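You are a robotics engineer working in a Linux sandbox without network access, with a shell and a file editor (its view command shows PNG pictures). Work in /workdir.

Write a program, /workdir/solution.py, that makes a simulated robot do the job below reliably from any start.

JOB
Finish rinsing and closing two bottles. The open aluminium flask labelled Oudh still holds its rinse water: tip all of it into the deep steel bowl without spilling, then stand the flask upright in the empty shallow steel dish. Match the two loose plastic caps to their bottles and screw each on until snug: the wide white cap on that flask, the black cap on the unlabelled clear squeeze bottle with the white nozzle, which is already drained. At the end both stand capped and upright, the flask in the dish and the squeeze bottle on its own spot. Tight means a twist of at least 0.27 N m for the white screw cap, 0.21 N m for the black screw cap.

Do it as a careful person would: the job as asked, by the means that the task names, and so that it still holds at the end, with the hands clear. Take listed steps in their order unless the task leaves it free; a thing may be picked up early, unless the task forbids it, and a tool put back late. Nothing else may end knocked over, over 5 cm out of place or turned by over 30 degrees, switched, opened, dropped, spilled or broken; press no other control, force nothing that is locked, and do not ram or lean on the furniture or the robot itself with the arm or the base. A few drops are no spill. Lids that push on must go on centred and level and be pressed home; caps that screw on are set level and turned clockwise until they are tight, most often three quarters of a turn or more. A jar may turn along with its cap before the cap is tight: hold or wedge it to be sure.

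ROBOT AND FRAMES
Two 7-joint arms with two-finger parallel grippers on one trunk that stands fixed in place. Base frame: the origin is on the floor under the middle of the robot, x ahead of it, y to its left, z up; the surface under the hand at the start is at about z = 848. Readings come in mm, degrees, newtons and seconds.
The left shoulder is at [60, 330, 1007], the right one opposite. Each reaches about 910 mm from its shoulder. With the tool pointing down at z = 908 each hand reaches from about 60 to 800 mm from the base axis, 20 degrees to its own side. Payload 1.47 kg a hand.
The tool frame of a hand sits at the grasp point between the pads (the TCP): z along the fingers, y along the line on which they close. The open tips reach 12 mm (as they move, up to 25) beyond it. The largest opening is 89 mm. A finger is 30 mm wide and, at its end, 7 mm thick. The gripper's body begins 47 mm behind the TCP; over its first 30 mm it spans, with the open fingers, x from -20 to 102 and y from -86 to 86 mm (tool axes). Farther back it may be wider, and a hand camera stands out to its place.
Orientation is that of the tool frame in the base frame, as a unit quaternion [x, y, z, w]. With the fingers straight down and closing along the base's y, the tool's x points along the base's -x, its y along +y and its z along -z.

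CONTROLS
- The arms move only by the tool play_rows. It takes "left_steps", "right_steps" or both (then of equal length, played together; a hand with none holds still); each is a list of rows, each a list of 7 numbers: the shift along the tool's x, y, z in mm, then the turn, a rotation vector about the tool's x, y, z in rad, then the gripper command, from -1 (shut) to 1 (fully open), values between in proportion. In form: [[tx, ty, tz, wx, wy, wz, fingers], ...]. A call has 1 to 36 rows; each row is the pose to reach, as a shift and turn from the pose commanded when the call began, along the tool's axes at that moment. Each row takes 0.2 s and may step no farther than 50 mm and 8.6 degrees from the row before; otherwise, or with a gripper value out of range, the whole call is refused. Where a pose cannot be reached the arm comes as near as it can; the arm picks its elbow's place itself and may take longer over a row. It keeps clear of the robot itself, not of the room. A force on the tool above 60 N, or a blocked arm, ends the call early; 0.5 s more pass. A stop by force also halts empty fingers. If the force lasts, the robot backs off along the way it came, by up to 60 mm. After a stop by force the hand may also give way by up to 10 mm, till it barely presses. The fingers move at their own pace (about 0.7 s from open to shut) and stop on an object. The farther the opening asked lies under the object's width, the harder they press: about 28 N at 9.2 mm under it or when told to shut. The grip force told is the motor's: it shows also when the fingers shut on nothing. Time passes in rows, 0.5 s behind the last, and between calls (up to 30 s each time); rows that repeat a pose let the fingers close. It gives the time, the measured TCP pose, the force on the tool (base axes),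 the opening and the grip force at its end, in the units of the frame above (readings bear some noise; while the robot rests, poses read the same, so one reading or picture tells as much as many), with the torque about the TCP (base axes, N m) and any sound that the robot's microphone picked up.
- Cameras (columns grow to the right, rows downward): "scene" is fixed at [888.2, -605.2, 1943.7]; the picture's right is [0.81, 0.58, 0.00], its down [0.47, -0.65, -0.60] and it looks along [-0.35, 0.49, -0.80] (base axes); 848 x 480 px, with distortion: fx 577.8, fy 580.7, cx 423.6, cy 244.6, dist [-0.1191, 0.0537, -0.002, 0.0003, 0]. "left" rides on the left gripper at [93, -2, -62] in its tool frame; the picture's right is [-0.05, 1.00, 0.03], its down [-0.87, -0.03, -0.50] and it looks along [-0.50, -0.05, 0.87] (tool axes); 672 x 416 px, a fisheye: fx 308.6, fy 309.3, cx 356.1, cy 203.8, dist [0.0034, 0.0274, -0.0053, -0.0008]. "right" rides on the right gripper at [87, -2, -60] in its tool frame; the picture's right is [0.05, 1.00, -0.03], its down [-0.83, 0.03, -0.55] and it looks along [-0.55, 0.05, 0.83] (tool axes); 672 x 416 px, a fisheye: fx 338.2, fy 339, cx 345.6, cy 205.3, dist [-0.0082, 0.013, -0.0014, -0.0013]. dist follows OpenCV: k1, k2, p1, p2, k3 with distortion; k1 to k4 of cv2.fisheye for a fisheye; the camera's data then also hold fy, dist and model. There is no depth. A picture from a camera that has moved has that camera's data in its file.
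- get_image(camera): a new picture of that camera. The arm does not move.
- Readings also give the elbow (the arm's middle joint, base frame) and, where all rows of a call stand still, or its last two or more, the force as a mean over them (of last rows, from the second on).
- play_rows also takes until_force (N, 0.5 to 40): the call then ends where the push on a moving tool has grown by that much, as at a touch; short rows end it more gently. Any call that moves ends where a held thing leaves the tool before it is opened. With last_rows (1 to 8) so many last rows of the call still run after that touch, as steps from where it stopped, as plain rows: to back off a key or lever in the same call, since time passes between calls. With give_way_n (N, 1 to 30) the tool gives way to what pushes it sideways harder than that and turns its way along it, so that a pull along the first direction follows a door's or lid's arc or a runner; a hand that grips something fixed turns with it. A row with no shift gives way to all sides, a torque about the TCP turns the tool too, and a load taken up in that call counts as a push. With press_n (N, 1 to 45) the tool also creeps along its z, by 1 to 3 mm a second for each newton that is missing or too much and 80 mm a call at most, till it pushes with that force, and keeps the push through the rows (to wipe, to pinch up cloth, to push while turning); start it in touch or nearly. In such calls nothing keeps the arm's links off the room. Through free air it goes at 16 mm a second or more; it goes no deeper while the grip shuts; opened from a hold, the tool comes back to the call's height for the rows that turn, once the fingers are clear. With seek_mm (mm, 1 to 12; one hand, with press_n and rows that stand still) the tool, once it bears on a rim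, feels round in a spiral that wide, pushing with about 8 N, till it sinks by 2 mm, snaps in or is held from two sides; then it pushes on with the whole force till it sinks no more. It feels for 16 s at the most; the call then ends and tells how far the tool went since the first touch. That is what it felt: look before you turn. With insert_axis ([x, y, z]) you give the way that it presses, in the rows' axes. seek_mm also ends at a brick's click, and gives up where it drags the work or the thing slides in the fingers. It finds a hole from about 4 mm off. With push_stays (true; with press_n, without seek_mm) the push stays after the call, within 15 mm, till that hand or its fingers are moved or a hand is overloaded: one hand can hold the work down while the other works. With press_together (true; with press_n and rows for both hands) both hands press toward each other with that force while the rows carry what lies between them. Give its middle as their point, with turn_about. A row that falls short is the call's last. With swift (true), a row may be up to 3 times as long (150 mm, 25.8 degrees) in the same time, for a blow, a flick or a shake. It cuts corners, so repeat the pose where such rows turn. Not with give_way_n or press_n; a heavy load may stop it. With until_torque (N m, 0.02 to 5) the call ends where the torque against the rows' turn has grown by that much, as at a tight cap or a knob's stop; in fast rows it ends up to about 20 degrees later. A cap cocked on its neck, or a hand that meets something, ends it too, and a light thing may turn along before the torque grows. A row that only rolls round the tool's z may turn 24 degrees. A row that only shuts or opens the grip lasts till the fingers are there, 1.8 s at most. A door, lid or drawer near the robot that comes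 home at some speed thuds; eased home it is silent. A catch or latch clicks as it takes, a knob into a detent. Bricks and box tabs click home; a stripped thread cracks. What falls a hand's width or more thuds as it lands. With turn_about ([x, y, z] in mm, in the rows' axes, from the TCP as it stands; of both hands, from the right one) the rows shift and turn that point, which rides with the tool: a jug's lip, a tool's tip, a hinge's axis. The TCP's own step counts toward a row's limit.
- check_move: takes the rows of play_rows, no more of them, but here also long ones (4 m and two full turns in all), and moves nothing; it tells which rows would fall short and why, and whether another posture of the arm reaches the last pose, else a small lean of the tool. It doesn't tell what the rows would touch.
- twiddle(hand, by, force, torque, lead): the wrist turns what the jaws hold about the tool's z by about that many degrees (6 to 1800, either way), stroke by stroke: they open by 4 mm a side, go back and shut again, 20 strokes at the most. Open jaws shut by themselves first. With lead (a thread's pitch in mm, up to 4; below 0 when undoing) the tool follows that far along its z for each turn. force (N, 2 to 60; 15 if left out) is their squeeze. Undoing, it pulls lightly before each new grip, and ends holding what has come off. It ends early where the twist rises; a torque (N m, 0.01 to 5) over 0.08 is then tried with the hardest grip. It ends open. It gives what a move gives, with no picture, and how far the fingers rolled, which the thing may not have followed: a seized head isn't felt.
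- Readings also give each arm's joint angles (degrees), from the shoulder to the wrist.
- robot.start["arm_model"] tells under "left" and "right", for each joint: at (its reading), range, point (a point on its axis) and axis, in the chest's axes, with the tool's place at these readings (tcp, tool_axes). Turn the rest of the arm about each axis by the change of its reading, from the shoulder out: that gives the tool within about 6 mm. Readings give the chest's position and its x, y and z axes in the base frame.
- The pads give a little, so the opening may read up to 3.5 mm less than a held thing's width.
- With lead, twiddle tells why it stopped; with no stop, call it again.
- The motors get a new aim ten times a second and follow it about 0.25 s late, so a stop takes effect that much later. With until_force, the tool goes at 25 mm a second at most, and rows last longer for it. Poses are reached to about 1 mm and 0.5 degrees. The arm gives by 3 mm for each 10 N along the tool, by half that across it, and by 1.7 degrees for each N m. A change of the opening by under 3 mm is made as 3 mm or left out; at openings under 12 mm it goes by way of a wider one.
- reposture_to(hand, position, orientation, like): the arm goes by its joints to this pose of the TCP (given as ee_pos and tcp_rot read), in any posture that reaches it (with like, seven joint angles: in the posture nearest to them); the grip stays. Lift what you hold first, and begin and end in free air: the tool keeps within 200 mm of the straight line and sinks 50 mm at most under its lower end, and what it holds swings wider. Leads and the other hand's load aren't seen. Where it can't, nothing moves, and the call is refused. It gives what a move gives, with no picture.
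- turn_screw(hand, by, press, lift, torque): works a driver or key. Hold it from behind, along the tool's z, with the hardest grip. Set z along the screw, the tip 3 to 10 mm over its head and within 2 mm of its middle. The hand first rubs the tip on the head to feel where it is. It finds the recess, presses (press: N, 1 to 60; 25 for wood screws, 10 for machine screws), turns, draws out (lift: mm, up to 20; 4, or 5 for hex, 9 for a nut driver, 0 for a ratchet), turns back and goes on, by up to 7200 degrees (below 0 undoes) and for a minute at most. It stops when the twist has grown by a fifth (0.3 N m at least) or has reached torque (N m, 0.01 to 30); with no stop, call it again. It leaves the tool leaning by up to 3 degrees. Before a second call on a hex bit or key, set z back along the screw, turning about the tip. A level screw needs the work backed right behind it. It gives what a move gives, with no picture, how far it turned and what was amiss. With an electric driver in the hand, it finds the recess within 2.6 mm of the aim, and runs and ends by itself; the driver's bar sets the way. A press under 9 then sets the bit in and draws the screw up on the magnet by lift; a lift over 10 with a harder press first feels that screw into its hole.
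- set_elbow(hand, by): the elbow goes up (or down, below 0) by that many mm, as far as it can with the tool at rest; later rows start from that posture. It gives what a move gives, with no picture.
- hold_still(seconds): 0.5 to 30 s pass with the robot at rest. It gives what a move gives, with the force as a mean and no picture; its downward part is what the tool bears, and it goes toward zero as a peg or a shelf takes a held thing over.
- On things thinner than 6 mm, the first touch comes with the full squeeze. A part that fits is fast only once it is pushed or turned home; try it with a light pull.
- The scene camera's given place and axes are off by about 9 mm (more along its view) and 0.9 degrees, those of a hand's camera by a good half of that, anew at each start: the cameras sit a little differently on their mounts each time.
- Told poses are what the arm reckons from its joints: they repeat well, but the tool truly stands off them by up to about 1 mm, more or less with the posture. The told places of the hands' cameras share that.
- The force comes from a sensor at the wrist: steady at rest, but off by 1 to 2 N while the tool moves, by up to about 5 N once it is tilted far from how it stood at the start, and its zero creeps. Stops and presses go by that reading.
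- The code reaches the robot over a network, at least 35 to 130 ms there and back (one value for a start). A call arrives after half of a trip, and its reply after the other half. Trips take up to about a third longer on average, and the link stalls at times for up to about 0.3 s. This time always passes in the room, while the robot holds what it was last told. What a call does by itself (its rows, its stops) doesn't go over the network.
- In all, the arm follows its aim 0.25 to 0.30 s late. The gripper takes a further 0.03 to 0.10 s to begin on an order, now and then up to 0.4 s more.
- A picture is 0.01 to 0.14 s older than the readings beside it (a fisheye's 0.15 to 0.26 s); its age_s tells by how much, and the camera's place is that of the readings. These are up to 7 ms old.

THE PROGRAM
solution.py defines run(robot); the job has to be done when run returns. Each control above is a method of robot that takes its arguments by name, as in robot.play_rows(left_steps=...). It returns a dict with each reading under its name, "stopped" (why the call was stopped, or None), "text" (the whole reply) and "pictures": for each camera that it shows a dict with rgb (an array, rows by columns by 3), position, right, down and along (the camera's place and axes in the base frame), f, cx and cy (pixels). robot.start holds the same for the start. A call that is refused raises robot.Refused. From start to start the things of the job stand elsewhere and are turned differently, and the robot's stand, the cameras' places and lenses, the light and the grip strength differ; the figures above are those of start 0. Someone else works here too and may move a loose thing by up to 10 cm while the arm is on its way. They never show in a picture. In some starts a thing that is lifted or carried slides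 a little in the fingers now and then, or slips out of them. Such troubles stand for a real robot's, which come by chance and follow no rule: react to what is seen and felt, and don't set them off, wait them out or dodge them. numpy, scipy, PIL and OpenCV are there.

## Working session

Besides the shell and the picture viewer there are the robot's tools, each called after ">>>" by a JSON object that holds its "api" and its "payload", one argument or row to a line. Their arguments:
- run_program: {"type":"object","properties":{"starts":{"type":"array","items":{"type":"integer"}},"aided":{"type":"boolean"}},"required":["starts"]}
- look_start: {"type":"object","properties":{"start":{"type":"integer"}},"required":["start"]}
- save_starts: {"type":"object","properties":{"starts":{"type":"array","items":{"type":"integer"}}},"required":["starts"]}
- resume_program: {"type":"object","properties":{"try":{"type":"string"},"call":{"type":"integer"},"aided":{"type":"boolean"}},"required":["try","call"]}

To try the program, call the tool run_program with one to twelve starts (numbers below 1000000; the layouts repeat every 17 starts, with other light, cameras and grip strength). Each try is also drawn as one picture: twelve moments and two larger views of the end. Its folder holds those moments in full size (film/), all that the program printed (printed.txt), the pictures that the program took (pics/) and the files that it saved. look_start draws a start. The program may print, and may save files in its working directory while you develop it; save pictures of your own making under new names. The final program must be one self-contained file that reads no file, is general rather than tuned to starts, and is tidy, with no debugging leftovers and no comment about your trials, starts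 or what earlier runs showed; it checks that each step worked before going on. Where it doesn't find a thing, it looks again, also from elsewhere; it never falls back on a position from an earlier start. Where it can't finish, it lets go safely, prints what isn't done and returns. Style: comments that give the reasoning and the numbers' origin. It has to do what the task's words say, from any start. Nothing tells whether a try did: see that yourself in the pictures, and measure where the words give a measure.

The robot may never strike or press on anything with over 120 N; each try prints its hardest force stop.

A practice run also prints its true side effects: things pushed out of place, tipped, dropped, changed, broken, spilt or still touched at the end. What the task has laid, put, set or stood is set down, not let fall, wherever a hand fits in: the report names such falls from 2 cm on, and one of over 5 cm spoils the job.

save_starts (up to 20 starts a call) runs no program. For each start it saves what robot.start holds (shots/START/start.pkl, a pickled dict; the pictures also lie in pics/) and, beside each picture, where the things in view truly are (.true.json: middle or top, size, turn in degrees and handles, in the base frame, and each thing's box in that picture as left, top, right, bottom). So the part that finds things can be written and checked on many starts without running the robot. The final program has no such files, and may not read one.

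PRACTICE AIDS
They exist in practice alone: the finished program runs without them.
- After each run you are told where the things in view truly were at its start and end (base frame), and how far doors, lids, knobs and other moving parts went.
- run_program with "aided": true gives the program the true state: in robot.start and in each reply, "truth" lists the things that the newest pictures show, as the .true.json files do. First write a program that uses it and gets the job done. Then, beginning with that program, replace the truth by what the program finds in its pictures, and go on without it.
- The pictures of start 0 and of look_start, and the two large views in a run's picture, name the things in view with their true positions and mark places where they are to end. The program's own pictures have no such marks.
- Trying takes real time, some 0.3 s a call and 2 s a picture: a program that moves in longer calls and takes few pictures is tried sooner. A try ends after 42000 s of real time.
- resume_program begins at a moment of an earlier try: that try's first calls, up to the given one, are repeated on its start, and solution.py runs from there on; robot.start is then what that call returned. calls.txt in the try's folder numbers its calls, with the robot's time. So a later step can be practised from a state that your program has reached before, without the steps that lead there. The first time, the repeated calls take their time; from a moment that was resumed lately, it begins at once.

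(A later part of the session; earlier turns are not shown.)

>>> {"api": "run_program", "payload": {
  "starts": [106,107,108,109,110,111]
}}

```text
start 106: the program ran to its end; ended at 753 s after 338 calls; force stops 0; side effects: none; picture: runs/029_start106/film.png
truly, at the start (base frame, mm): aluminium flask middle [727.0, 16.0, 772.0], turned 84.0 degrees; steel wash bowl middle [649.0, -117.0, 743.0], turned 65.0 degrees; steel drip dish middle [834.0, -15.0, 719.0], turned 84.0 degrees; plain plastic bottle middle [396.0, -169.0, 886.0], turned 84.0 degrees; white nozzle middle [396.0, -169.0, 932.0], turned 84.0 degrees; roll-on bottle middle [366.0, 25.0, 874.0], turned 84.0 degrees; black screw cap middle [460.0, -227.0, 854.0], turned 84.0 degrees; roller plug middle [380.0, -77.0, 847.0], turned -50.0 degrees; oil pump middle [404.0, 438.0, 899.0], slid to -0.0 (shut 0.0, open 13.0); atomiser button middle [549.0, 242.0, 808.0], slid to -0.0 (shut 0.0, open 6.0)
truly, at the end (base frame, mm): aluminium flask middle [833.0, -15.0, 776.0], turned 107.0 degrees; steel wash bowl middle [649.0, -117.0, 743.0], turned 65.0 degrees; steel drip dish middle [835.0, -15.0, 719.0], turned 84.0 degrees; plain plastic bottle middle [395.0, -170.0, 886.0], turned 84.0 degrees; oil pump middle [404.0, 438.0, 899.0], slid to -0.0 (shut 0.0, open 13.0); black screw cap middle [395.0, -170.0, 934.0], turned 8.0 degrees; pump bottle middle [390.0, 440.0, 793.0], turned 84.0 degrees; glass stirring rod middle [331.0, 336.0, 770.0], turned 122.0 degrees; black screw cap middle [464.0, -468.0, 804.0], turned 87.0 degrees; black screw cap middle [425.0, -555.0, 804.0], turned 85.0 degrees; steel tumbler middle [339.0, 323.0, 746.0], turned 122.0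 degrees; attar stock bottle middle [464.0, -468.0, 756.0], turned 87.0 degrees; black screw cap middle [445.0, -647.0, 804.0], turned 84.0 degrees
truly, parts that move: oil pump slides from 0 (shut) to 13 (open) mm: -0 at the start, -0 to -0 on the way, -0 at the end; atomiser button slides from 0 (shut) to 6 (open) mm: -0 at the start, -0 to -0 on the way, -0 at the end; kitchen scale tare button slides from 0 (shut) to 2 (open) mm: -0 at the start, -0 to -0 on the way, -0 at the end; gift case lid turns from 0 (shut) to 105 (open) degrees: -0 at the start, -0 to -0 on the way, -0 at the end; syringe plunger slides from 0 (shut) to 58 (open) mm: -0 at the start, -0 to -0 on the way, -0 at the end
The white cap is tight: 0.45 N m after 273 degrees.
The black cap is tight: 0.37 N m after 454 degrees.
Done: the flask is emptied, and both bottles stand capped in their places.
robot 753 s, cpu 99 s, 371 MB

start 107: the program ran to its end; ended at 683 s after 316 calls; force stops 0; side effects: none; picture: runs/029_start107/film.png
truly, at the start (base frame, mm): aluminium flask middle [704.0, 102.0, 786.0], turned 95.0 degrees; steel wash bowl middle [682.0, -67.0, 757.0], turned -164.0 degrees; steel drip dish middle [815.0, 91.0, 733.0], turned 95.0 degrees; plain plastic bottle middle [414.0, -143.0, 900.0], turned 95.0 degrees; white nozzle middle [414.0, -143.0, 946.0], turned 95.0 degrees; roll-on bottle middle [348.0, 41.0, 888.0], turned 95.0 degrees; roller plug middle [381.0, -56.0, 860.0], turned -39.0 degrees; black screw cap middle [488.0, -188.0, 867.0], turned 95.0 degrees; atomiser button middle [465.0, 302.0, 822.0], slid to -0.0 (shut 0.0, open 6.0); oil pump middle [307.0, 454.0, 913.0], slid to -0.0 (shut 0.0, open 13.0); glass stirring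 rod middle [274.0, 319.0, 784.0], turned 38.0 degrees; rose water atomiser middle [465.0, 302.0, 767.0], turned 109.0 degrees; steel tumbler middle [262.0, 310.0, 759.0], turned 38.0 degrees
truly, at the end (base frame, mm): aluminium flask middle [815.0, 92.0, 790.0], turned 124.0 degrees; steel wash bowl middle [682.0, -67.0, 757.0], turned -164.0 degrees; steel drip dish middle [815.0, 91.0, 733.0], turned 95.0 degrees; plain plastic bottle middle [414.0, -144.0, 900.0], turned 92.0 degrees; oil pump middle [307.0, 454.0, 913.0], slid to -0.0 (shut 0.0, open 13.0); black screw cap middle [414.0, -144.0, 948.0], turned 2.0 degrees; pump bottle middle [293.0, 453.0, 806.0], turned 95.0 degrees; glass stirring rod middle [274.0, 319.0, 784.0], turned 38.0 degrees; atomiser button middle [465.0, 302.0, 822.0], slid to -0.0 (shut 0.0, open 6.0); black screw cap middle [538.0, -424.0, 818.0], turned 98.0 degrees; steel tumbler middle [262.0, 310.0, 759.0], turned 38.0 degrees; black screw cap middle [515.0, -516.0, 818.0], turned 96.0 degrees; gold cap middle [414.0, -624.0, 799.0], turned 145.0 degrees; rose water atomiser middle [465.0, 302.0, 767.0], turned 109.0 degrees; gift case lid middle [282.0, 601.0, 761.0], turned to -0.0 degrees (shut 0.0, open 105.0); roll-on bottle middle [348.0, 41.0, 888.0], turned 95.0 degrees
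truly, parts that move: atomiser button slides from 0 (shut) to 6 (open) mm: -0 at the start, -0 to -0 on the way, -0 at the end; oil pump slides from 0 (shut) to 13 (open) mm: -0 at the start, -0 to -0 on the way, -0 at the end; syringe plunger slides from 0 (shut) to 58 (open) mm: -0 at the start, -0 to -0 on the way, -0 at the end; gift case lid turns from 0 (shut) to 105 (open) degrees: -0 at the start, -0 to -0 on the way, -0 at the end
The white cap is tight: 0.48 N m after 274 degrees.
The black cap is tight: 0.42 N m after 455 degrees.
Done: the flask is emptied, and both bottles stand capped in their places.
robot 683 s, cpu 82 s, 466 MB

start 108: the program ran to its end; ended at 1001 s after 536 calls; force stops 0; side effects: oudh flask tipped; picture: runs/029_start108/film.png
truly, at the start (base frame, mm): aluminium flask middle [706.0, 28.0, 779.0], turned 83.0 degrees; steel wash bowl middle [616.0, -144.0, 751.0], turned -87.0 degrees; steel drip dish middle [813.0, -5.0, 727.0], turned 83.0 degrees; plain plastic bottle middle [373.0, -154.0, 894.0], turned 83.0 degrees; white nozzle middle [373.0, -154.0, 940.0], turned 83.0 degrees; roll-on bottle middle [345.0, 40.0, 881.0], turned 83.0 degrees; roller plug middle [358.0, -62.0, 854.0], turned -51.0 degrees; black screw cap middle [436.0, -212.0, 861.0], turned 83.0 degrees; atomiser button middle [447.0, 329.0, 816.0], slid to -0.0 (shut 0.0, open 6.0); oil pump middle [388.0, 453.0, 907.0], slid to -0.0 (shut 0.0, open 13.0); glass stirring rod middle [310.0, 355.0, 778.0], turned 136.0 degrees; rose water atomiser middle [447.0, 329.0, 761.0], turned 101.0 degrees; steel tumbler middle [320.0, 345.0, 753.0], turned 136.0 degrees
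truly, at the end (base frame, mm): aluminium flask middle [598.0, 75.0, 747.0], turned 136.0 degrees; steel wash bowl middle [617.0, -145.0, 751.0], turned -87.0 degrees; steel drip dish middle [813.0, -5.0, 727.0], turned 83.0 degrees; plain plastic bottle middle [373.0, -154.0, 894.0], turned 83.0 degrees; oil pump middle [388.0, 453.0, 907.0], slid to -0.0 (shut 0.0, open 13.0); white nozzle middle [373.0, -154.0, 940.0], turned 83.0 degrees; black screw cap middle [438.0, -454.0, 811.0], turned 87.0 degrees; black screw cap middle [436.0, -212.0, 861.0], turned 83.0 degrees; atomiser button middle [447.0, 329.0, 816.0], slid to -0.0 (shut 0.0, open 6.0); pump bottle middle [374.0, 455.0, 800.0], turned 83.0 degrees; glass stirring rod middle [310.0, 355.0, 778.0], turned 136.0 degrees; black screw cap middle [397.0, -540.0, 811.0], turned 85.0 degrees; steel tumbler middle [320.0, 345.0, 753.0], turned 136.0 degrees; attar stock bottle middle [438.0, -454.0, 764.0], turned 87.0 degrees; black screw cap middle [416.0, -633.0, 811.0], turned 83.0 degrees; gold cap middle [279.0, -633.0, 792.0], turned 59.0 degrees
truly, parts that move: atomiser button slides from 0 (shut) to 6 (open) mm: -0 at the start, -0 to -0 on the way, -0 at the end; oil pump slides from 0 (shut) to 13 (open) mm: -0 at the start, -0 to -0 on the way, -0 at the end; kitchen scale tare button slides from 0 (shut) to 2 (open) mm: -0 at the start, -0 to -0 on the way, -0 at the end; gift case lid turns from 0 (shut) to 105 (open) degrees: -0 at the start, -0 to -0 on the way, -0 at the end; syringe plunger slides from 0 (shut) to 58 (open) mm: -0 at the start, -0 to -0 on the way, -0 at the end
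The white cap is tight: 0.49 N m after 276 degrees.
Trouble: the right hand does not hold the flask: its opening reads 34 mm.
Trouble: the flask is not to be seen standing anywhere.
Trouble: the flask is not to be seen standing anywhere.
Trouble: the flask is not to be seen standing anywhere.
Trouble: the flask is not to be seen standing anywhere.
Trouble: the flask is not to be seen standing anywhere.
Trouble: the flask is not to be seen standing anywhere.
Not done: the black cap is not tight on the bottle; the flask is not in its place.
robot 1001 s, cpu 186 s, 415 MB

start 109: the program ran to its end; ended at 2166 s after 867 calls; force stops 0; side effects: musk bottle was pushed out of place; picture: runs/029_start109/film.png
truly, at the start (base frame, mm): aluminium flask middle [523.0, -148.0, 780.0], turned -92.0 degrees; steel wash bowl middle [557.0, 22.0, 751.0], turned -60.0 degrees; steel drip dish middle [414.0, -124.0, 727.0], turned -92.0 degrees; plain plastic bottle middle [840.0, 61.0, 894.0], turned -92.0 degrees
truly, at the end (base frame, mm): aluminium flask middle [413.0, -125.0, 784.0], turned -80.0 degrees; steel wash bowl middle [557.0, 22.0, 751.0], turned -60.0 degrees; steel drip dish middle [414.0, -124.0, 727.0], turned -92.0 degrees; plain plastic bottle middle [430.0, 84.0, 764.0], turned -99.0 degrees; white screw cap middle [413.0, -125.0, 841.0], turned 42.0 degrees; tester card middle [310.0, -511.0, 718.0], turned -92.0 degrees
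truly, parts that move: syringe plunger slides from 0 (shut) to 58 (open) mm: -0 at the start, -0 to -0 on the way, 0 at the end; atomiser button slides from 0 (shut) to 6 (open) mm: -0 at the start, -0 to -0 on the way, -0 at the end; oil pump slides from 0 (shut) to 13 (open) mm: -0 at the start, -0 to -0 on the way, -0 at the end; kitchen scale tare button slides from 0 (shut) to 2 (open) mm: -0 at the start, -0 to -0 on the way, -0 at the end
Trouble: the right hand does not hold the flask: its opening reads 27 mm.
The white cap is tight: 0.45 N m after 273 degrees.
Trouble: the left hand does not hold the black cap: its opening reads 0 mm.
Trouble: the cap does not go onto the bottle.
Trouble: the cap does not go onto the bottle.
Trouble: the cap does not go onto the bottle.
Trouble: the right hand does not hold the black cap: its opening reads 22 mm.
Trouble: the bottle is not to be seen standing anywhere.
Not done: the black cap is not tight on the bottle; the bottle is not in its place.
robot 2166 s, cpu 368 s, 484 MB

start 110: the program ran to its end; ended at 742 s after 351 calls; force stops 0; side effects: none; picture: runs/029_start110/film.png
truly, at the start (base frame, mm): aluminium flask middle [546.0, -170.0, 767.0], turned -91.0 degrees; steel wash bowl middle [599.0, -38.0, 739.0], turned -8.0 degrees; steel drip dish middle [436.0, -147.0, 715.0], turned -91.0 degrees; plain plastic bottle middle [861.0, 43.0, 882.0], turned -91.0 degrees
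truly, at the end (base frame, mm): aluminium flask middle [435.0, -153.0, 771.0], turned -65.0 degrees; steel wash bowl middle [599.0, -38.0, 739.0], turned -8.0 degrees; steel drip dish middle [436.0, -147.0, 715.0], turned -91.0 degrees; plain plastic bottle middle [856.0, 49.0, 882.0], turned -100.0 degrees; white screw cap middle [435.0, -153.0, 828.0], turned 43.0 degrees
truly, parts that move: syringe plunger slides from 0 (shut) to 58 (open) mm: -0 at the start, -0 to -0 on the way, -0 at the end; atomiser button slides from 0 (shut) to 6 (open) mm: -0 at the start, -0 to -0 on the way, -0 at the end; oil pump slides from 0 (shut) to 13 (open) mm: -0 at the start, -0 to -0 on the way, -0 at the end; kitchen scale tare button slides from 0 (shut) to 2 (open) mm: -0 at the start, -0 to -0 on the way, -0 at the end
The white cap is tight: 0.49 N m after 273 degrees.
The black cap is tight: 0.43 N m after 453 degrees.
Done: the flask is emptied, and both bottles stand capped in their places.
robot 742 s, cpu 97 s, 426 MB

start 111: the program ran to its end; ended at 660 s after 310 calls; force stops 0; side effects: none; picture: runs/029_start111/film.png
truly, at the start (base frame, mm): aluminium flask middle [689.0, 60.0, 773.0], turned 92.0 degrees; steel wash bowl middle [633.0, -102.0, 744.0], turned -128.0 degrees; steel drip dish middle [799.0, 43.0, 720.0], turned 92.0 degrees; plain plastic bottle middle [385.0, -169.0, 887.0], turned 92.0 degrees; white nozzle middle [385.0, -169.0, 933.0], turned 92.0 degrees; roll-on bottle middle [330.0, 19.0, 874.0], turned 92.0 degrees; roller plug middle [357.0, -79.0, 847.0], turned -42.0 degrees; black screw cap middle [457.0, -217.0, 854.0], turned 92.0 degrees; oil pump middle [311.0, 434.0, 900.0], slid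 to -0.0 (shut 0.0, open 13.0); glass stirring rod middle [364.0, 294.0, 771.0], turned 53.0 degrees
truly, at the end (base frame, mm): aluminium flask middle [799.0, 43.0, 777.0], turned 113.0 degrees; steel wash bowl middle [633.0, -102.0, 744.0], turned -128.0 degrees; steel drip dish middle [799.0, 43.0, 720.0], turned 92.0 degrees; plain plastic bottle middle [385.0, -169.0, 887.0], turned 87.0 degrees; oil pump middle [311.0, 434.0, 900.0], slid to -0.0 (shut 0.0, open 13.0); black screw cap middle [385.0, -169.0, 935.0], turned -3.0 degrees; pump bottle middle [297.0, 434.0, 793.0], turned 92.0 degrees; atomiser button middle [494.0, 359.0, 809.0], slid to -0.0 (shut 0.0, open 6.0); black screw cap middle [494.0, -456.0, 805.0], turned 95.0 degrees; glass stirring rod middle [364.0, 294.0, 771.0], turned 53.0 degrees; black screw cap middle [466.0, -547.0, 805.0], turned 93.0 degrees; steel tumbler middle [355.0, 282.0, 746.0], turned 53.0 degrees; gift case lid middle [314.0, 586.0, 748.0], turned to -0.0 degrees (shut 0.0, open 105.0); roller plug middle [357.0, -79.0, 847.0], turned -42.0 degrees; rose water atomiser middle [494.0, 359.0, 754.0], turned 67.0 degrees; gold cap middle [333.0, -664.0, 786.0], turned 74.0 degrees
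truly, parts that move: oil pump slides from 0 (shut) to 13 (open) mm: -0 at the start, -0 to -0 on the way, -0 at the end; atomiser button slides from 0 (shut) to 6 (open) mm: -0 at the start, -0 to -0 on the way, -0 at the end; kitchen scale tare button slides from 0 (shut) to 2 (open) mm: -0 at the start, -0 to -0 on the way, -0 at the end; gift case lid turns from 0 (shut) to 105 (open) degrees: -0 at the start, -0 to -0 on the way, -0 at the end; syringe plunger slides from 0 (shut) to 58 (open) mm: -0 at the start, -0 to -0 on the way, -0 at the end
The white cap is tight: 0.48 N m after 279 degrees.
The black cap is tight: 0.38 N m after 456 degrees.
Done: the flask is emptied, and both bottles stand capped in their places.
robot 660 s, cpu 79 s, 406 MB
```

```bash
cd /workdir && wc -l src/* && cat src/p1_head.py src/p7_rig.py
```

```text
   89 src/p1_head.py
  205 src/p2_cam.py
  101 src/p3_room.py
  135 src/p4_find.py
   93 src/p5_arm.py
  364 src/p6_plan.py
  143 src/p7_rig.py
  422 src/p8_job.py
 1552 total
"""Empty the flask into the bowl, stand it in the dish, and screw the caps onto flask and squeeze bottle.

The hands' cameras survey the table, calibrate themselves on the patterned cloth that covers the block on it, and
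find each thing by its round edges. A model of both arms picks hands, grips and ways that have room. Each bottle is
held by one hand while the other screws; where both cannot reach it, it is closed at a free spot and carried back.
Every step is checked by sight or touch. After any trouble the hands are cleared and the table is surveyed anew.

Lengths are in mm and angles in degrees, in the base frame unless said otherwise.
"""

import contextlib
import itertools
import math
from dataclasses import dataclass, replace

import cv2
import numpy as np
from scipy import ndimage, optimize
from scipy.spatial.distance import cdist
from scipy.spatial.transform import Rotation

HANDS = ("left", "right")
OTHER = {"left": "right", "right": "left"}
SIDE = {"left": 1, "right": -1}
UP = np.array([0.0, 0.0, 1.0])
OPEN = 89


def turn(axis, degrees):
    """Matrices of turns about 'x', 'y' or 'z'."""
    i, j = {"x": (1, 2), "y": (2, 0), "z": (0, 1)}[axis]
    matrix = np.zeros(np.shape(degrees) + (3, 3)) + np.eye(3)
    matrix[..., i, i] = matrix[..., j, j] = np.cos(np.radians(degrees))
    matrix[..., j, i] = np.sin(np.radians(degrees))
    matrix[..., i, j] = -matrix[..., j, i]
    return matrix


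# A pose is seven numbers. After the TCP's place come the azimuth toward which the tool leans and its pitch from
# straight down (the camera is on the upper, far side), then a tilt of hand and load toward (azimuth - swing).
# Straight lines between poses without tilt keep a load upright.
AZIMUTH, PITCH, TILT, SWING = range(3, 7)


def pose_at(place, azimuth, pitch, tilt=0, swing=0):
    return np.array([*place, azimuth, pitch, tilt, swing], float)


def shifted(pose, shift):
    return pose + np.r_[shift, 0, 0, 0, 0]


def turned(pose, change):
    return pose + change * np.eye(7)[AZIMUTH]


def load_axes(pose):
    """Axes of a thing that was gripped upright: x away from the hand, z along the thing."""
    return turn("z", pose[..., AZIMUTH] - pose[..., SWING]) @ turn("y", pose[..., TILT]) @ turn("z", pose[..., SWING])


def tool_axes(pose):
    return load_axes(pose) @ turn("y", -pose[..., PITCH]) * (1, -1, -1)


def heading(azimuth):
    return turn("z", azimuth)[..., 0]


def bearing(vector):
    return math.degrees(math.atan2(vector[1], vector[0]))


def apart(a, b):
    """Level distance."""
    return np.linalg.norm(a[..., :2] - b[..., :2], axis=-1)


def blur(image, sigma):
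    return cv2.GaussianBlur(image.astype(np.float32), (0, 0), sigma)


def morph(mask, operation, size):
    return cv2.morphologyEx(mask.astype(np.uint8), operation, np.ones((size, size), np.uint8)) > 0


def fingertip(gap):
    """How far the fingers end beyond the TCP: they swing on parallel links."""
    return np.interp(gap, [25, 45, 65, 89], [25, 23, 19.5, 12])


class Trouble(Exception):
    """Something is not as planned: the hands are cleared, and the step is planned anew."""


PARKED = {hand: pose_at((300, 400 * SIDE[hand], 1150), 0, 0) for hand in HANDS}

# Speeds as millimetres and degrees a row.
BRISK, CAREFUL, POURING, FEELING = (30, 7), (14, 4), (10, 2.2), (1.5, 1)


class Rig:
    """The robot's controls in terms of poses; every move is checked against the readings."""

    def __init__(self, robot):
        self.robot, self.state = robot, robot.start
        self.arms = {hand: Arm(robot.start, hand) for hand in HANDS}
        self.mounts = dict.fromkeys(HANDS, np.zeros(6))
        self.openings = dict.fromkeys(HANDS, OPEN)
        self.poses = dict.fromkeys(HANDS)
        # Rows count from the TCP and axes last commanded, which a contact may leave some millimetres off the readings.
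        self.aims = {hand: self.tool(hand)[:2] for hand in HANDS}
        self.held = dict.fromkeys(HANDS)

    def call(self, control, **arguments):
        try:
            reply = getattr(self.robot, control)(**arguments)
        except self.robot.Refused as refusal:
            raise Trouble(f"{control} was refused: {refusal}") from None
        if "left_ee_pos" in reply:
            self.state = reply
        return reply

    def reading(self, hand, name):
        return np.array(self.state[f"{hand}_{name}"], float)

    def joints(self, hand):
        return np.radians(self.reading(hand, "joint angles"))

    def tool(self, hand):
        axes = Rotation.from_quat(self.reading(hand, "tcp_rot")).as_matrix()
        return self.reading(hand, "ee_pos"), axes, float(self.reading(hand, "finger_gap"))

    def body(self, hand):
        middles, radii = self.arms[hand].balls(self.joints(hand)[None], hand_balls(self.tool(hand)[2]))
        return middles[0], radii

    def view(self, hand):
        # A picture is up to 0.26 s older than the readings, so the arm has to be at rest for that long.
        self.call("hold_still", seconds=0.5)
        picture = self.call("get_image", camera=hand)["pictures"][hand]
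        return View(picture, hand, self.tool(hand), self.mounts[hand], self.body(OTHER[hand]))

    def steps(self, hand, rows, openings=None):
        """The argument for these shifts and turns, with the fingers at these openings or as they were last told."""
        openings = np.full(len(rows), self.openings[hand]) if openings is None else openings
        return {f"{hand}_steps": np.c_[rows, np.clip(2 * openings / OPEN - 1, -1, 1)].tolist()}

    def rows_to(self, hand, poses):
        tcp, axes = self.aims[hand]
        return np.hstack([(poses[:, :3] - tcp) @ axes, Rotation.from_matrix(axes.T @ tool_axes(poses)).as_rotvec()])

    def rests(self, hand, poses):
        """How far the hand is from each of these poses; a hundredth of a radian counts as a millimetre."""
        tcp, axes, _ = self.tool(hand)
        return np.hypot(np.linalg.norm(poses[:, :3] - tcp, axis=1), 100 * Rotation.from_matrix(axes.T @ tool_axes(poses)).magnitude())

    def adopt(self, hand, pose):
        """Take the readings for the hand's aim and pose, with this pose's pitch and tilt."""
        tcp, axes, _ = self.tool(hand)
        pose = np.r_[tcp, pose[3:]]
        self.poses[hand] = turned(pose, Rotation.from_matrix(axes @ tool_axes(pose).T).as_rotvec(degrees=True)[2])
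        self.aims[hand] = tcp, axes

    def play(self, hand, poses, **options):
        """Play one row for each pose, make sure that the load is still there, and tell why they were stopped, if they were."""
        stopped = self.call("play_rows", **self.steps(hand, self.rows_to(hand, poses)), **options)["stopped"]
        tcp, _, gap = self.tool(hand)
        rests = self.rests(hand, poses)
        if stopped or rests[-1] > 8 or "seek_mm" in options:
            self.adopt(hand, poses[rests.argmin()])
        else:
            pose = np.r_[poses[-1, :2], tcp[2] if "press_n" in options else poses[-1, 2], poses[-1, 3:]]
            self.poses[hand], self.aims[hand] = pose, (pose[:3].copy(), tool_axes(pose))
        name = self.held[hand]
        if name and abs(gap - KINDS[name].width) > 3:
            self.held[hand] = None
            raise Trouble(f"the {hand} hand does not hold the {name}: its opening reads {gap:.0f} mm")
        return stopped

    def fingers(self, hand, opening, holding=None):
        if self.openings[hand] == 0 < opening:
            # Pads that spring open from a hard grip can fling a light thing aside, so the squeeze is eased off first.
            self.call("play_rows", **self.steps(hand, np.zeros((6, 6)), self.tool(hand)[2] + np.repeat([-4, 0, 4], 2)))
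        self.openings[hand], self.held[hand] = opening, holding
        self.play(hand, np.tile(self.poses[hand], (3, 1)))

    def can_reach(self, hand, poses):
        return "fall short" not in self.call("check_move", **self.steps(hand, self.rows_to(hand, poses)))["text"]

    def move(self, hand, poses, speed, **options):
        """Go through these poses, easing in and out. With a force to feel for, tell whether it was met."""
        poses = np.vstack([self.poses[hand], poses])
        fine = np.vstack([poses[0]] + [between(a, b, 10) for a, b in zip(poses, poses[1:])])
        attitudes = Rotation.from_matrix(tool_axes(fine))
        lengths = np.maximum(np.linalg.norm(np.diff(fine[:, :3], axis=0), axis=1) / speed[0],
                             np.degrees((attitudes[1:] * attitudes[:-1].inv()).magnitude()) / speed[1])
        marks = np.r_[0, np.cumsum(lengths + 1e-6)]
        # A call takes 36 rows, and easing adds two.
        calls = math.ceil(marks[-1] / 34)
        count = math.ceil(marks[-1] / calls) + 2
        progress = np.cumsum(np.minimum.reduce([np.arange(1, count + 1), np.arange(count, 0, -1), np.full(count, 3)]))
        for number in range(calls):
            at = (number + progress / progress[-1]) * marks[-1] / calls
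            part = np.stack([np.interp(at, marks, column) for column in fine.T], 1)
            stopped = self.play(hand, part, **options)
            if stopped and options:
                return True
            if stopped or self.rests(hand, part)[-1] > 7:
                raise Trouble(f"the {hand} hand did not arrive: {stopped or 'it fell short'}")
        return False

    def travel(self, hand, pose, joints=None):
        """Go by the joints from one pose at travel height to another."""
        if joints is None:
            postures = self.arms[hand].postures(pose[None])[0]
            joints = postures[np.argmin(self.arms[hand].strain(postures) + np.abs(postures[:, 4]))]
        orientation = Rotation.from_matrix(tool_axes(pose)).as_quat()
        reply = self.call("reposture_to", hand=hand, position=pose[:3].tolist(), orientation=orientation.tolist(),
                          like=np.degrees(joints).tolist())
        if reply["stopped"] or self.rests(hand, pose[None])[0] > 7:
            tcp, axes, _ = self.tool(hand)
            toward, tilt, swing = Rotation.from_matrix(axes * (1, -1, -1)).as_euler("ZYZ", degrees=True)
            self.poses[hand], self.aims[hand] = pose_at(tcp, toward + swing, 0, tilt, swing), (tcp, axes)
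            raise Trouble(f"the {hand} arm did not arrive: {reply['stopped'] or 'it fell short'}")
        self.poses[hand], self.aims[hand] = pose.copy(), (pose[:3].copy(), tool_axes(pose))

    def park(self, hand):
        if np.linalg.norm(self.reading(hand, "ee_pos") - PARKED[hand][:3]) > 5:
            self.travel(hand, PARKED[hand])
        if self.openings[hand] != OPEN:
            self.fingers(hand, OPEN)
```

```bash
cd /workdir && cat src/p8_job.py
```

```text
# The left hand's looks over the work area (x, y, z, azimuth, pitch); the right hand's are their mirror images.
SURVEY = ((430, 170, 1060, -90, 20), (380, 60, 1060, 0, 35), (520, 120, 1080, -20, 65), (730, 90, 1060, -25, 40),
          (600, 80, 1060, 60, 20), (640, 230, 1060, -80, 45), (720, 390, 1060, -10, 15), (470, 440, 1080, -25, 50))


class Job:
    """What is known of the things, how far the job has come, and its steps."""

    def __init__(self, robot):
        self.rig = Rig(robot)
        self.terrain = None
        self.feet = {}  # where each thing stands, or last stood; a cap that is on its bottle has none
        self.offsets = {}  # for each hand, as in Way
        self.emptied = self.dished = False
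        self.screwed = {}  # for each bottle that has its cap on, the degrees by which that was turned
        self.tight = set()
        self.spot, self.bottle_turn = None, 0  # where the squeeze bottle was first lifted, and its turn since

    def planner(self):
        bodies = {hand: self.rig.body(hand) for hand in HANDS}
        return Planner(self.rig.arms, self.terrain, dict(self.feet), bodies, self.bottle_turn)

    def here(self, hand):
        """The way that begins where the hand is."""
        return Way(hand, self.rig.poses[hand], self.rig.joints(hand), offset=self.offsets.get(hand))

    @staticmethod
    def best(ways, purpose):
        if not ways:
            raise Trouble(f"there is no free way to {purpose}")
        return ways[0]

    def guise(self, name):
        return f"capped {name}" if name in self.screwed else name

    def home(self, bottle):
        if bottle == "flask":
            return self.feet["dish"] + DISH_FLOOR * UP
        return self.feet[bottle] if self.spot is None else self.spot

    def at_home(self, bottle):
        # The dish's floor leaves the flask 12 mm of play.
        return bottle in self.feet and np.linalg.norm(self.feet[bottle] - self.home(bottle)) < 9

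    def survey(self, attempt):
        """Look over the whole work area with both hands, and find everything anew."""
        rig = self.rig
        # Further surveys look from other places, and from higher up, since the flask may then stand on the block.
        change = (-20, 0, 30, 8 * (-1) ** attempt, 0) if attempt else 0
        views = [rig.view(hand) for hand in HANDS]
        rig.park("right")
        for hand in HANDS:
            for x, y, z, azimuth, pitch in np.add(SURVEY, change):
                rig.travel(hand, pose_at((x, SIDE[hand] * y, z), SIDE[hand] * azimuth, pitch))
                views.append(rig.view(hand))
            rig.park(hand)
        rig.mounts, cloth_z, misfit = calibrate(views)
        # Views that are well calibrated agree to 0.3 mm.
        if misfit > 1.5:
            raise Trouble("the pictures do not agree with each other")
        room, feet = Room(views, cloth_z), {}
        for name in ["dish", "bowl", *CAP_OF] + [cap for bottle, cap in CAP_OF.items() if bottle not in self.screwed]:
            feet[name] = self.find(name, views, room, feet)
        self.feet, self.terrain = feet, Terrain(room, feet)

    def find(self, name, views, room, found):
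        """A thing's foot, wherever in both arms' reach it stands."""
        # The clear bottle may leave no trace in the height map.
        likely = room.table if name == "bottle" else ndimage.binary_dilation(room.rises > 0, iterations=6)
        cells = room.grid.at(room.ground)[room.block | likely]
        cells = cells[np.abs(cells[:, 1]) < 450]
        for vessel in found.keys() & {"dish", "bowl"}:
            cells[apart(cells, found[vessel]) < 35, 2] += DISH_FLOOR
        if self.terrain:
            # The other dishes and the stock bottles with their black caps look much like things of the job.
            cells = cells[self.terrain.clutter(cells + 0.7 * KINDS[name].tiers[-1][1] * UP) > 8]

        def merit(candidate):
            foot, clearness = candidate
            if name in self.feet:
                return clearness - apart(foot, self.feet[name]) / 2000
            return clearness - (speckle(views, foot) if name == "dish" else 0)

        foot, clearness = max(search(views, EDGES[self.guise(name)], cells), key=merit)
        # A thing that is there shows with 0.5 to 0.9, anything else in reach with 0.35 at the most.
        if clearness < 0.42:
            raise Trouble(f"the {name} is not to be seen standing anywhere")
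        return foot

    def has_moved(self, name, view, tolerance=0):
        """Look for a thing where it was. If it stands farther off than the tolerance, its place is put right."""
        edges = EDGES[self.guise(name)]
        foot, clearness = refine([view], edges, self.feet[name])
        if clearness < 0.45 or apart(foot, self.feet[name]) > 4:
            around = self.feet[name] + Grid(3, (-120, -120), (121, 121)).at(0).reshape(-1, 3)
            elsewhere, there = search([view], edges, around)[0]
            if there > max(clearness + 0.1, 0.4):
                foot, clearness = elsewhere, there
        if clearness < 0.28:
            raise Trouble(f"the {name} is not to be seen near where it was")
        moved = apart(foot, self.feet[name]) > tolerance
        if moved:
            self.feet[name] = foot
        return moved

    def has_slid(self, hand):
        """Look at the held thing. If it has slid in the fingers, pose and offset are made to tell how it now sits."""
        rig, way, view = self.rig, self.here(hand), self.rig.view(hand)
        edges, up = HELD_EDGES[self.guise(rig.held[hand])], load_axes(way.pose)[:, 2]
        foot, lean, clearness = slide_seen(view, edges, way.foot(), up)
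        pose = way.pose.copy()
        pose[[PITCH, TILT]] -= lean
        known, seen = np.array([way.foot(), foot]) + edges[:, 2].max() * np.array([up, load_axes(pose)[:, 2]]) - view.place
        ratio = seen @ known / (known @ known)
        # The fit of the top itself scatters by up to 3.5 mm across the line of sight, and by a tenth of it along.
        slid = clearness > 0.42 and math.hypot(np.linalg.norm(seen - ratio * known) / 3.5, (ratio - 1) / 0.1) > 1
        if slid:
            rig.poses[hand], self.offsets[hand] = pose, (foot - pose[:3]) @ load_axes(pose)
        return slid

    def post_lookout(self, names, way=None):
        """Have a hand look at these things, from where it is out of the other's way. Tells which hand."""
        planner, hands = self.planner(), HANDS
        if way:
            planner = planner.beside(way.hand, np.vstack([joints[::-3] for _, _, joints in way.legs]), OPEN)
            hands = [OTHER[way.hand]]
        rims = [self.feet[name] + radius * heading(np.arange(0, 360, 45)) + top * UP
                for name in names for radius, top in KINDS[name].tiers[:1]]
        lookout = self.best(planner.lookouts(hands, np.vstack(rims)), f"look at the {names[0]}")
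        self.rig.travel(lookout.hand, lookout.pose, lookout.joints)
        return lookout.hand

    def approach(self, way, name):
        rig, hand = self.rig, way.hand
        rig.travel(hand, way.leg("approach")[-1], way.postures("approach")[-1])
        rig.fingers(hand, opening_for(name))
        rig.move(hand, close_view(way.leg("grip")[0], name), BRISK)

    def take(self, way, name):
        """Go down to a thing, look at it once more, and grip it."""
        rig, hand, grip = self.rig, way.hand, way.leg("grip")[0]
        self.approach(way, name)
        self.has_moved(name, rig.view(hand))
        target = replace(way, pose=grip).holding_at(self.feet[name])
        if apart(target, grip) > 10:
            raise Trouble(f"the {name} stands {apart(target, grip):.0f} mm from where it was")
        if name in CAP_OF:
            if rig.move(hand, target, CAREFUL, until_force=6):
                raise Trouble(f"the fingers met something on their way round the {name}")
        else:
            # The fingertips feel for the ground, so that they get as much of the low cap as they can.
            rig.move(hand, shifted(target, 30 * UP), CAREFUL)
            if not self.touch_down(hand, target, 7) or rig.poses[hand][2] > target[2] + 7:
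                raise Trouble(f"the fingers did not come down beside the {name}")
            rig.move(hand, shifted(rig.poses[hand], 3 * UP), CAREFUL)
        rig.fingers(hand, 0, holding=name)
        # The jaws centre the thing between them.
        self.offsets[hand] = (self.feet[name] - rig.reading(hand, "ee_pos")) @ load_axes(grip) * (1, 0, 1)

    def touch_down(self, hand, target, margin):
        """Go down to a pose, slowly from this far above it, and up to 15 mm beyond. Tells whether something was felt."""
        return (self.rig.move(hand, shifted(target, margin * UP), CAREFUL, until_force=5)
                or self.rig.move(hand, shifted(target, -15 * UP), FEELING, until_force=3))

    def carry(self, hand, plan, watched=None):
        """Take the held thing over its goal; the way is planned anew when it slides or the watched goal is moved."""
        rig, name = self.rig, self.rig.held[hand]
        if name == "bottle":
            self.spot = self.home(name)
        for _ in range(8):
            way = self.best(plan(self.planner(), [self.here(hand)]), f"carry the {name}")
            rig.move(hand, way.leg("lift"), CAREFUL)
            if self.has_slid(hand):
                continue
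            rig.move(hand, way.leg("cross"), CAREFUL)
            if name == "bottle":
                self.bottle_turn += rig.poses[hand][AZIMUTH] - way.leg("lift")[-1, AZIMUTH]
            if not self.has_slid(hand) and not (watched and self.has_moved(watched, rig.view(OTHER[hand]), 7)):
                return way
        raise Trouble(f"the {name} does not keep still in the fingers")

    def let_go(self, hand, name):
        """Open the hand, take it off the thing, and see that the thing stands."""
        rig = self.rig
        ways = self.planner().leave([self.here(hand)], name)
        rig.fingers(hand, opening_for(name))
        rig.move(hand, close_view(rig.poses[hand], name), CAREFUL)
        self.has_moved(name, rig.view(hand))
        rig.move(hand, self.best(ways, f"leave the {name}").pose, BRISK)

    def put(self, hand, foot=None):
        """Carry the held thing to a foot, or else into the dish, and let go when it is felt to stand there."""
        name = self.rig.held[hand]

        def goal():
            return self.home("flask") if foot is None else foot

        for _ in range(3):
            self.carry(hand, lambda planner, ways: planner.place(ways, name, goal()), "dish" if foot is None else None)
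            # A touch at the wrong height means a slide, or the dish's rim, which stands 13 mm over its floor.
            if self.touch_down(hand, self.here(hand).holding_at(goal()), 25) and abs((self.here(hand).foot() - goal())[2]) < 7:
                self.feet[name] = goal()
                self.let_go(hand, name)
                return
        raise Trouble(f"the {name} does not come to stand")

    def park(self):
        for hand in HANDS:
            self.rig.park(hand)

    def shift(self, name, foot=None):
        """Stand a thing on another foot, or else in the dish."""
        way = self.best(self.planner().shift(name, self.home("flask") if foot is None else foot), f"move the {name}")
        if foot is None:
            self.post_lookout(["dish"], way)
        self.take(way, name)
        self.put(way.hand, foot)
        self.park()

    def bring_home(self, bottle):
        for _ in range(3):
            if not self.at_home(bottle):
                self.shift(bottle, None if bottle == "flask" else self.home(bottle))
        if not self.at_home(bottle):
            raise Trouble(f"the {bottle} stands off its place")

    def pour(self, hand):
        """Tip the held flask out over the bowl and set it upright again. Tells whether it was tipped far enough."""
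        rig = self.rig
        way = self.carry(hand, lambda planner, ways: planner.place(planner.pour(ways), "flask", self.home("flask")), "bowl")
        tip = np.vstack([rig.poses[hand], way.leg("tip")])
        if not rig.can_reach(hand, tip[1:]):
            raise Trouble("the arm cannot tip the flask that way")
        try:
            rig.move(hand, tip[1:5], CAREFUL)
            rig.move(hand, tip[5:], POURING)
            rig.call("hold_still", seconds=4)
        finally:
            rig.move(hand, tip[rig.rests(hand, tip).argmin()::-1], CAREFUL)
        self.has_slid(hand)
        # The tilt has 15 degrees to spare, which a slide in the fingers may have used up.
        return abs(rig.poses[hand][TILT] - tip[0, TILT]) < 12

    def empty_flask(self):
        planner = self.planner()
        ways = planner.place(planner.pour(planner.grips(HANDS, "flask", SIDE_PITCHES)), "flask", self.home("flask"))
        way = self.best(ways, "empty the flask")
        lookout = self.post_lookout(["bowl", "dish"], way)
        self.take(way, "flask")
        if self.has_moved("bowl", self.rig.view(lookout), 10):
            raise Trouble("the bowl has been moved")
        self.emptied = self.pour(way.hand) or self.pour(way.hand)
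        if not self.emptied:
            raise Trouble("the flask keeps turning in the fingers")
        self.put(way.hand)
        self.park()

    def seat_cap(self, hand, bottle):
        """Set the held cap on the neck and feel it down to where the thread begins."""
        rig, seat = self.rig, self.feet[bottle] + KINDS[bottle].seat * UP
        for _ in range(3):
            self.carry(hand, lambda planner, ways: planner.screw(ways, bottle))
            if not self.touch_down(hand, self.here(hand).holding_at(seat), 28):
                continue
            # A plain push comes first, since feeling round with a cap that has slipped on would drag the bottle.
            for rows, seek in ((8, {}), (2, {"seek_mm": 4}), (2, {"seek_mm": 4}), (2, {"seek_mm": 7})):
                # A cap that rests on the lip or on the nozzle's shoulder is 7 mm or more too high.
                if self.here(hand).foot()[2] > seat[2] + 4:
                    rig.play(hand, np.tile(rig.poses[hand], (rows, 1)), press_n=8, **seek)
            if abs(self.here(hand).foot()[2] - seat[2]) <= 4:
                self.feet[bottle] = np.r_[self.here(hand).foot()[:2], self.feet[bottle][2]]
                self.screwed[bottle] = 0
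                del self.feet[CAP_OF[bottle]]
                return
            # Only in free air does the hand show where the seeking has left its aim.
            rig.play(hand, between(rig.poses[hand], shifted(rig.poses[hand], 20 * UP), 5))
            rig.adopt(hand, rig.poses[hand])
        raise Trouble(f"the cap does not go onto the {bottle}")

    def twist(self, hand):
        return float(self.rig.call("hold_still", seconds=0.5)[f"{hand}_ft_torque"][2])

    def wring(self, hand, zero, goal):
        """Turn on in small steps, reading the twist at rest, until it reaches the goal. Tells the highest reading."""
        twists = [0]
        while len(twists) <= 6 and twists[-1] < goal:
            # Both arms and their pads together give by 3 degrees for each N m.
            self.rig.play(hand, np.tile(turned(self.rig.poses[hand], -3 * (goal + 0.1 - twists[-1])), (2, 1)))
            twists.append(self.twist(hand) - zero)
        return max(twists)

    def tighten(self, hand, bottle):
        """Screw a cap on, stroke by stroke, until it stands more than the twist asked."""
        rig, cap = self.rig, CAP_OF[bottle]
        width, tight = KINDS[cap].width, KINDS[cap].tight
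        first = pose_at(self.feet[bottle] + (KINDS[bottle].seat + fingertip(width)) * UP, rig.poses[hand][AZIMUTH], 0)
        firm = 0
        for _ in range(18):
            rig.fingers(hand, width + 10)
            rig.move(hand, first, BRISK)
            zero, unloaded = self.twist(hand), rig.reading(hand, "wrist_force")
            rig.fingers(hand, 0, holding=cap)
            # Jaws that close off the cap's axis are pulled toward it; both arms together give by 0.5 mm a newton.
            first[:2] += 0.5 * (rig.reading(hand, "wrist_force") - unloaded)[:2].clip(-4, 4)
            # A light push makes the thread catch; from then on it draws the cap down by 0.7 mm a stroke.
            push = {"press_n": 4} if self.screwed[bottle] < 120 else {}
            stopped = rig.move(hand, shifted(turned(first, -STROKE), -0.7 * UP), CAREFUL, until_torque=1.15 * tight, **push)
            twist = self.wring(hand, zero, 1.6 * tight) if stopped else self.twist(hand) - zero
            stroke = first[AZIMUTH] - rig.poses[hand][AZIMUTH]
            if twist > tight and self.screwed[bottle] + stroke < 180:
                # No thread is that short: the cap sits cocked, and turning it back lets it drop into place.
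                rig.move(hand, first, CAREFUL)
                continue
            self.screwed[bottle] += stroke
            # Pads that grip badly slip on the cap soon after it is tight; then three readings have to agree.
            firm += twist > 1.15 * tight
            if twist >= 1.6 * tight or firm == 3:
                print(f"The {cap} is tight: {twist:.2f} N m after {self.screwed[bottle]:.0f} degrees.")
                self.tight.add(bottle)
                return
        raise Trouble(f"the {cap} does not get tight")

    def close(self, bottle):
        """Screw a bottle's cap on while the other hand holds it, if need be at a place that both hands reach."""
        rig, cap = self.rig, CAP_OF[bottle]
        for name, foot in self.planner().arrangement(bottle).items():
            self.shift(name, foot)
        _, hold, fetch = self.planner().closing_here(bottle)
        if not hold:
            raise Trouble(f"there is no place where both hands can close the {bottle}")
        self.take(hold, bottle)
        self.feet[bottle] = self.here(hold.hand).foot()
        hand = fetch.hand
        if bottle in self.screwed:
            self.approach(fetch, cap)
        else:
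            self.take(fetch, cap)
            self.seat_cap(hand, bottle)
        self.tighten(hand, bottle)
        rig.fingers(hand, KINDS[cap].width + 10)
        way = self.best(self.planner().with_cap(bottle).leave([self.here(hand)], cap), f"leave the {cap}")
        rig.move(hand, way.leg("leave"), BRISK)
        rig.park(hand)
        self.let_go(hold.hand, bottle)
        self.park()

    def inspect(self, bottle):
        hand = self.post_lookout([bottle])
        moved = self.has_moved(bottle, self.rig.view(hand), 10)
        self.park()
        if moved:
            raise Trouble(f"the {bottle} no longer stands in its place")

    def work(self):
        """Do, in the task's order, whatever is still to do."""
        if not self.emptied:
            self.empty_flask()
        if not self.dished:
            self.bring_home("flask")
            self.dished = True
        for bottle in CAP_OF:
            if bottle not in self.tight:
                self.close(bottle)
            self.bring_home(bottle)
        for bottle in CAP_OF:
            self.inspect(bottle)

    def undone(self):
        return (["the flask is not emptied"] * (not self.emptied)
                + [f"the {CAP_OF[bottle]} is not tight on the {bottle}" for bottle in CAP_OF if bottle not in self.tight]
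                + [f"the {bottle} is not in its place" for bottle in CAP_OF if not self.at_home(bottle)])

    def put_aside(self, hand):
        """Stand a thing that is being carried where it stood before, or on a free spot."""
        name = self.rig.held[hand]
        if name in self.feet and apart(self.here(hand).foot(), self.feet[name]) > 8:
            planner = self.planner()
            spots = [foot for foot in [self.feet[name], *planner.free_spots(name, 3)] if planner.place([self.here(hand)], name, foot)]
            self.put(hand, self.best(spots, f"put the {name} down"))

    def unload(self, hand):
        """If the fingers are still shut on something, open them only when it rests on what is under it."""
        rig = self.rig
        rig.held[hand], gap = None, rig.tool(hand)[2]
        if rig.openings[hand] == 0 and gap > 8:
            with contextlib.suppress(Trouble):
                drop = rig.poses[hand][2] - self.terrain.room.table_z
                rig.move(hand, shifted(rig.poses[hand], -drop * UP), FEELING, until_force=3)
            rig.fingers(hand, min(gap + 24, OPEN))

    def rise(self, hand):
        """Take the empty hand straight up off the things, then on to travel height, where the arm reaches less far."""
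        rig, pose = self.rig, self.rig.poses[hand]
        if self.terrain and pose[2] < self.terrain.travel_z - 20:
            height, inward = self.terrain.travel_z - pose[2], heading(bearing(rig.arms[hand].shoulder - pose[:3]))
            back = np.clip(apart(rig.arms[hand].shoulder, pose) - 600, 0, 150)
            rig.move(hand, [shifted(pose, min(height, 130) * UP), shifted(pose, height * UP + back * inward)], CAREFUL)

    def clear_hands(self):
        """Put down what is held and park both arms, the higher hand first."""
        rig = self.rig
        for hand in sorted(HANDS, key=lambda hand: -rig.reading(hand, "ee_pos")[2]):
            for step in (self.put_aside, self.unload, self.rise, rig.park):
                with contextlib.suppress(Trouble):
                    step(hand)


def run(robot):
    job = Job(robot)
    for attempt in range(7):
        try:
            job.survey(attempt)
            job.work()
            print("Done: the flask is emptied, and both bottles stand capped in their places.")
            return
        except Exception as trouble:
            # Pictures on which a fit breaks down are met like any other trouble: by looking again.
            print(f"Trouble: {trouble}.")
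            job.clear_hands()
    print(f"Not done: {'; '.join(job.undone() or ['the bottles could not be seen to stand in their places'])}.")
```

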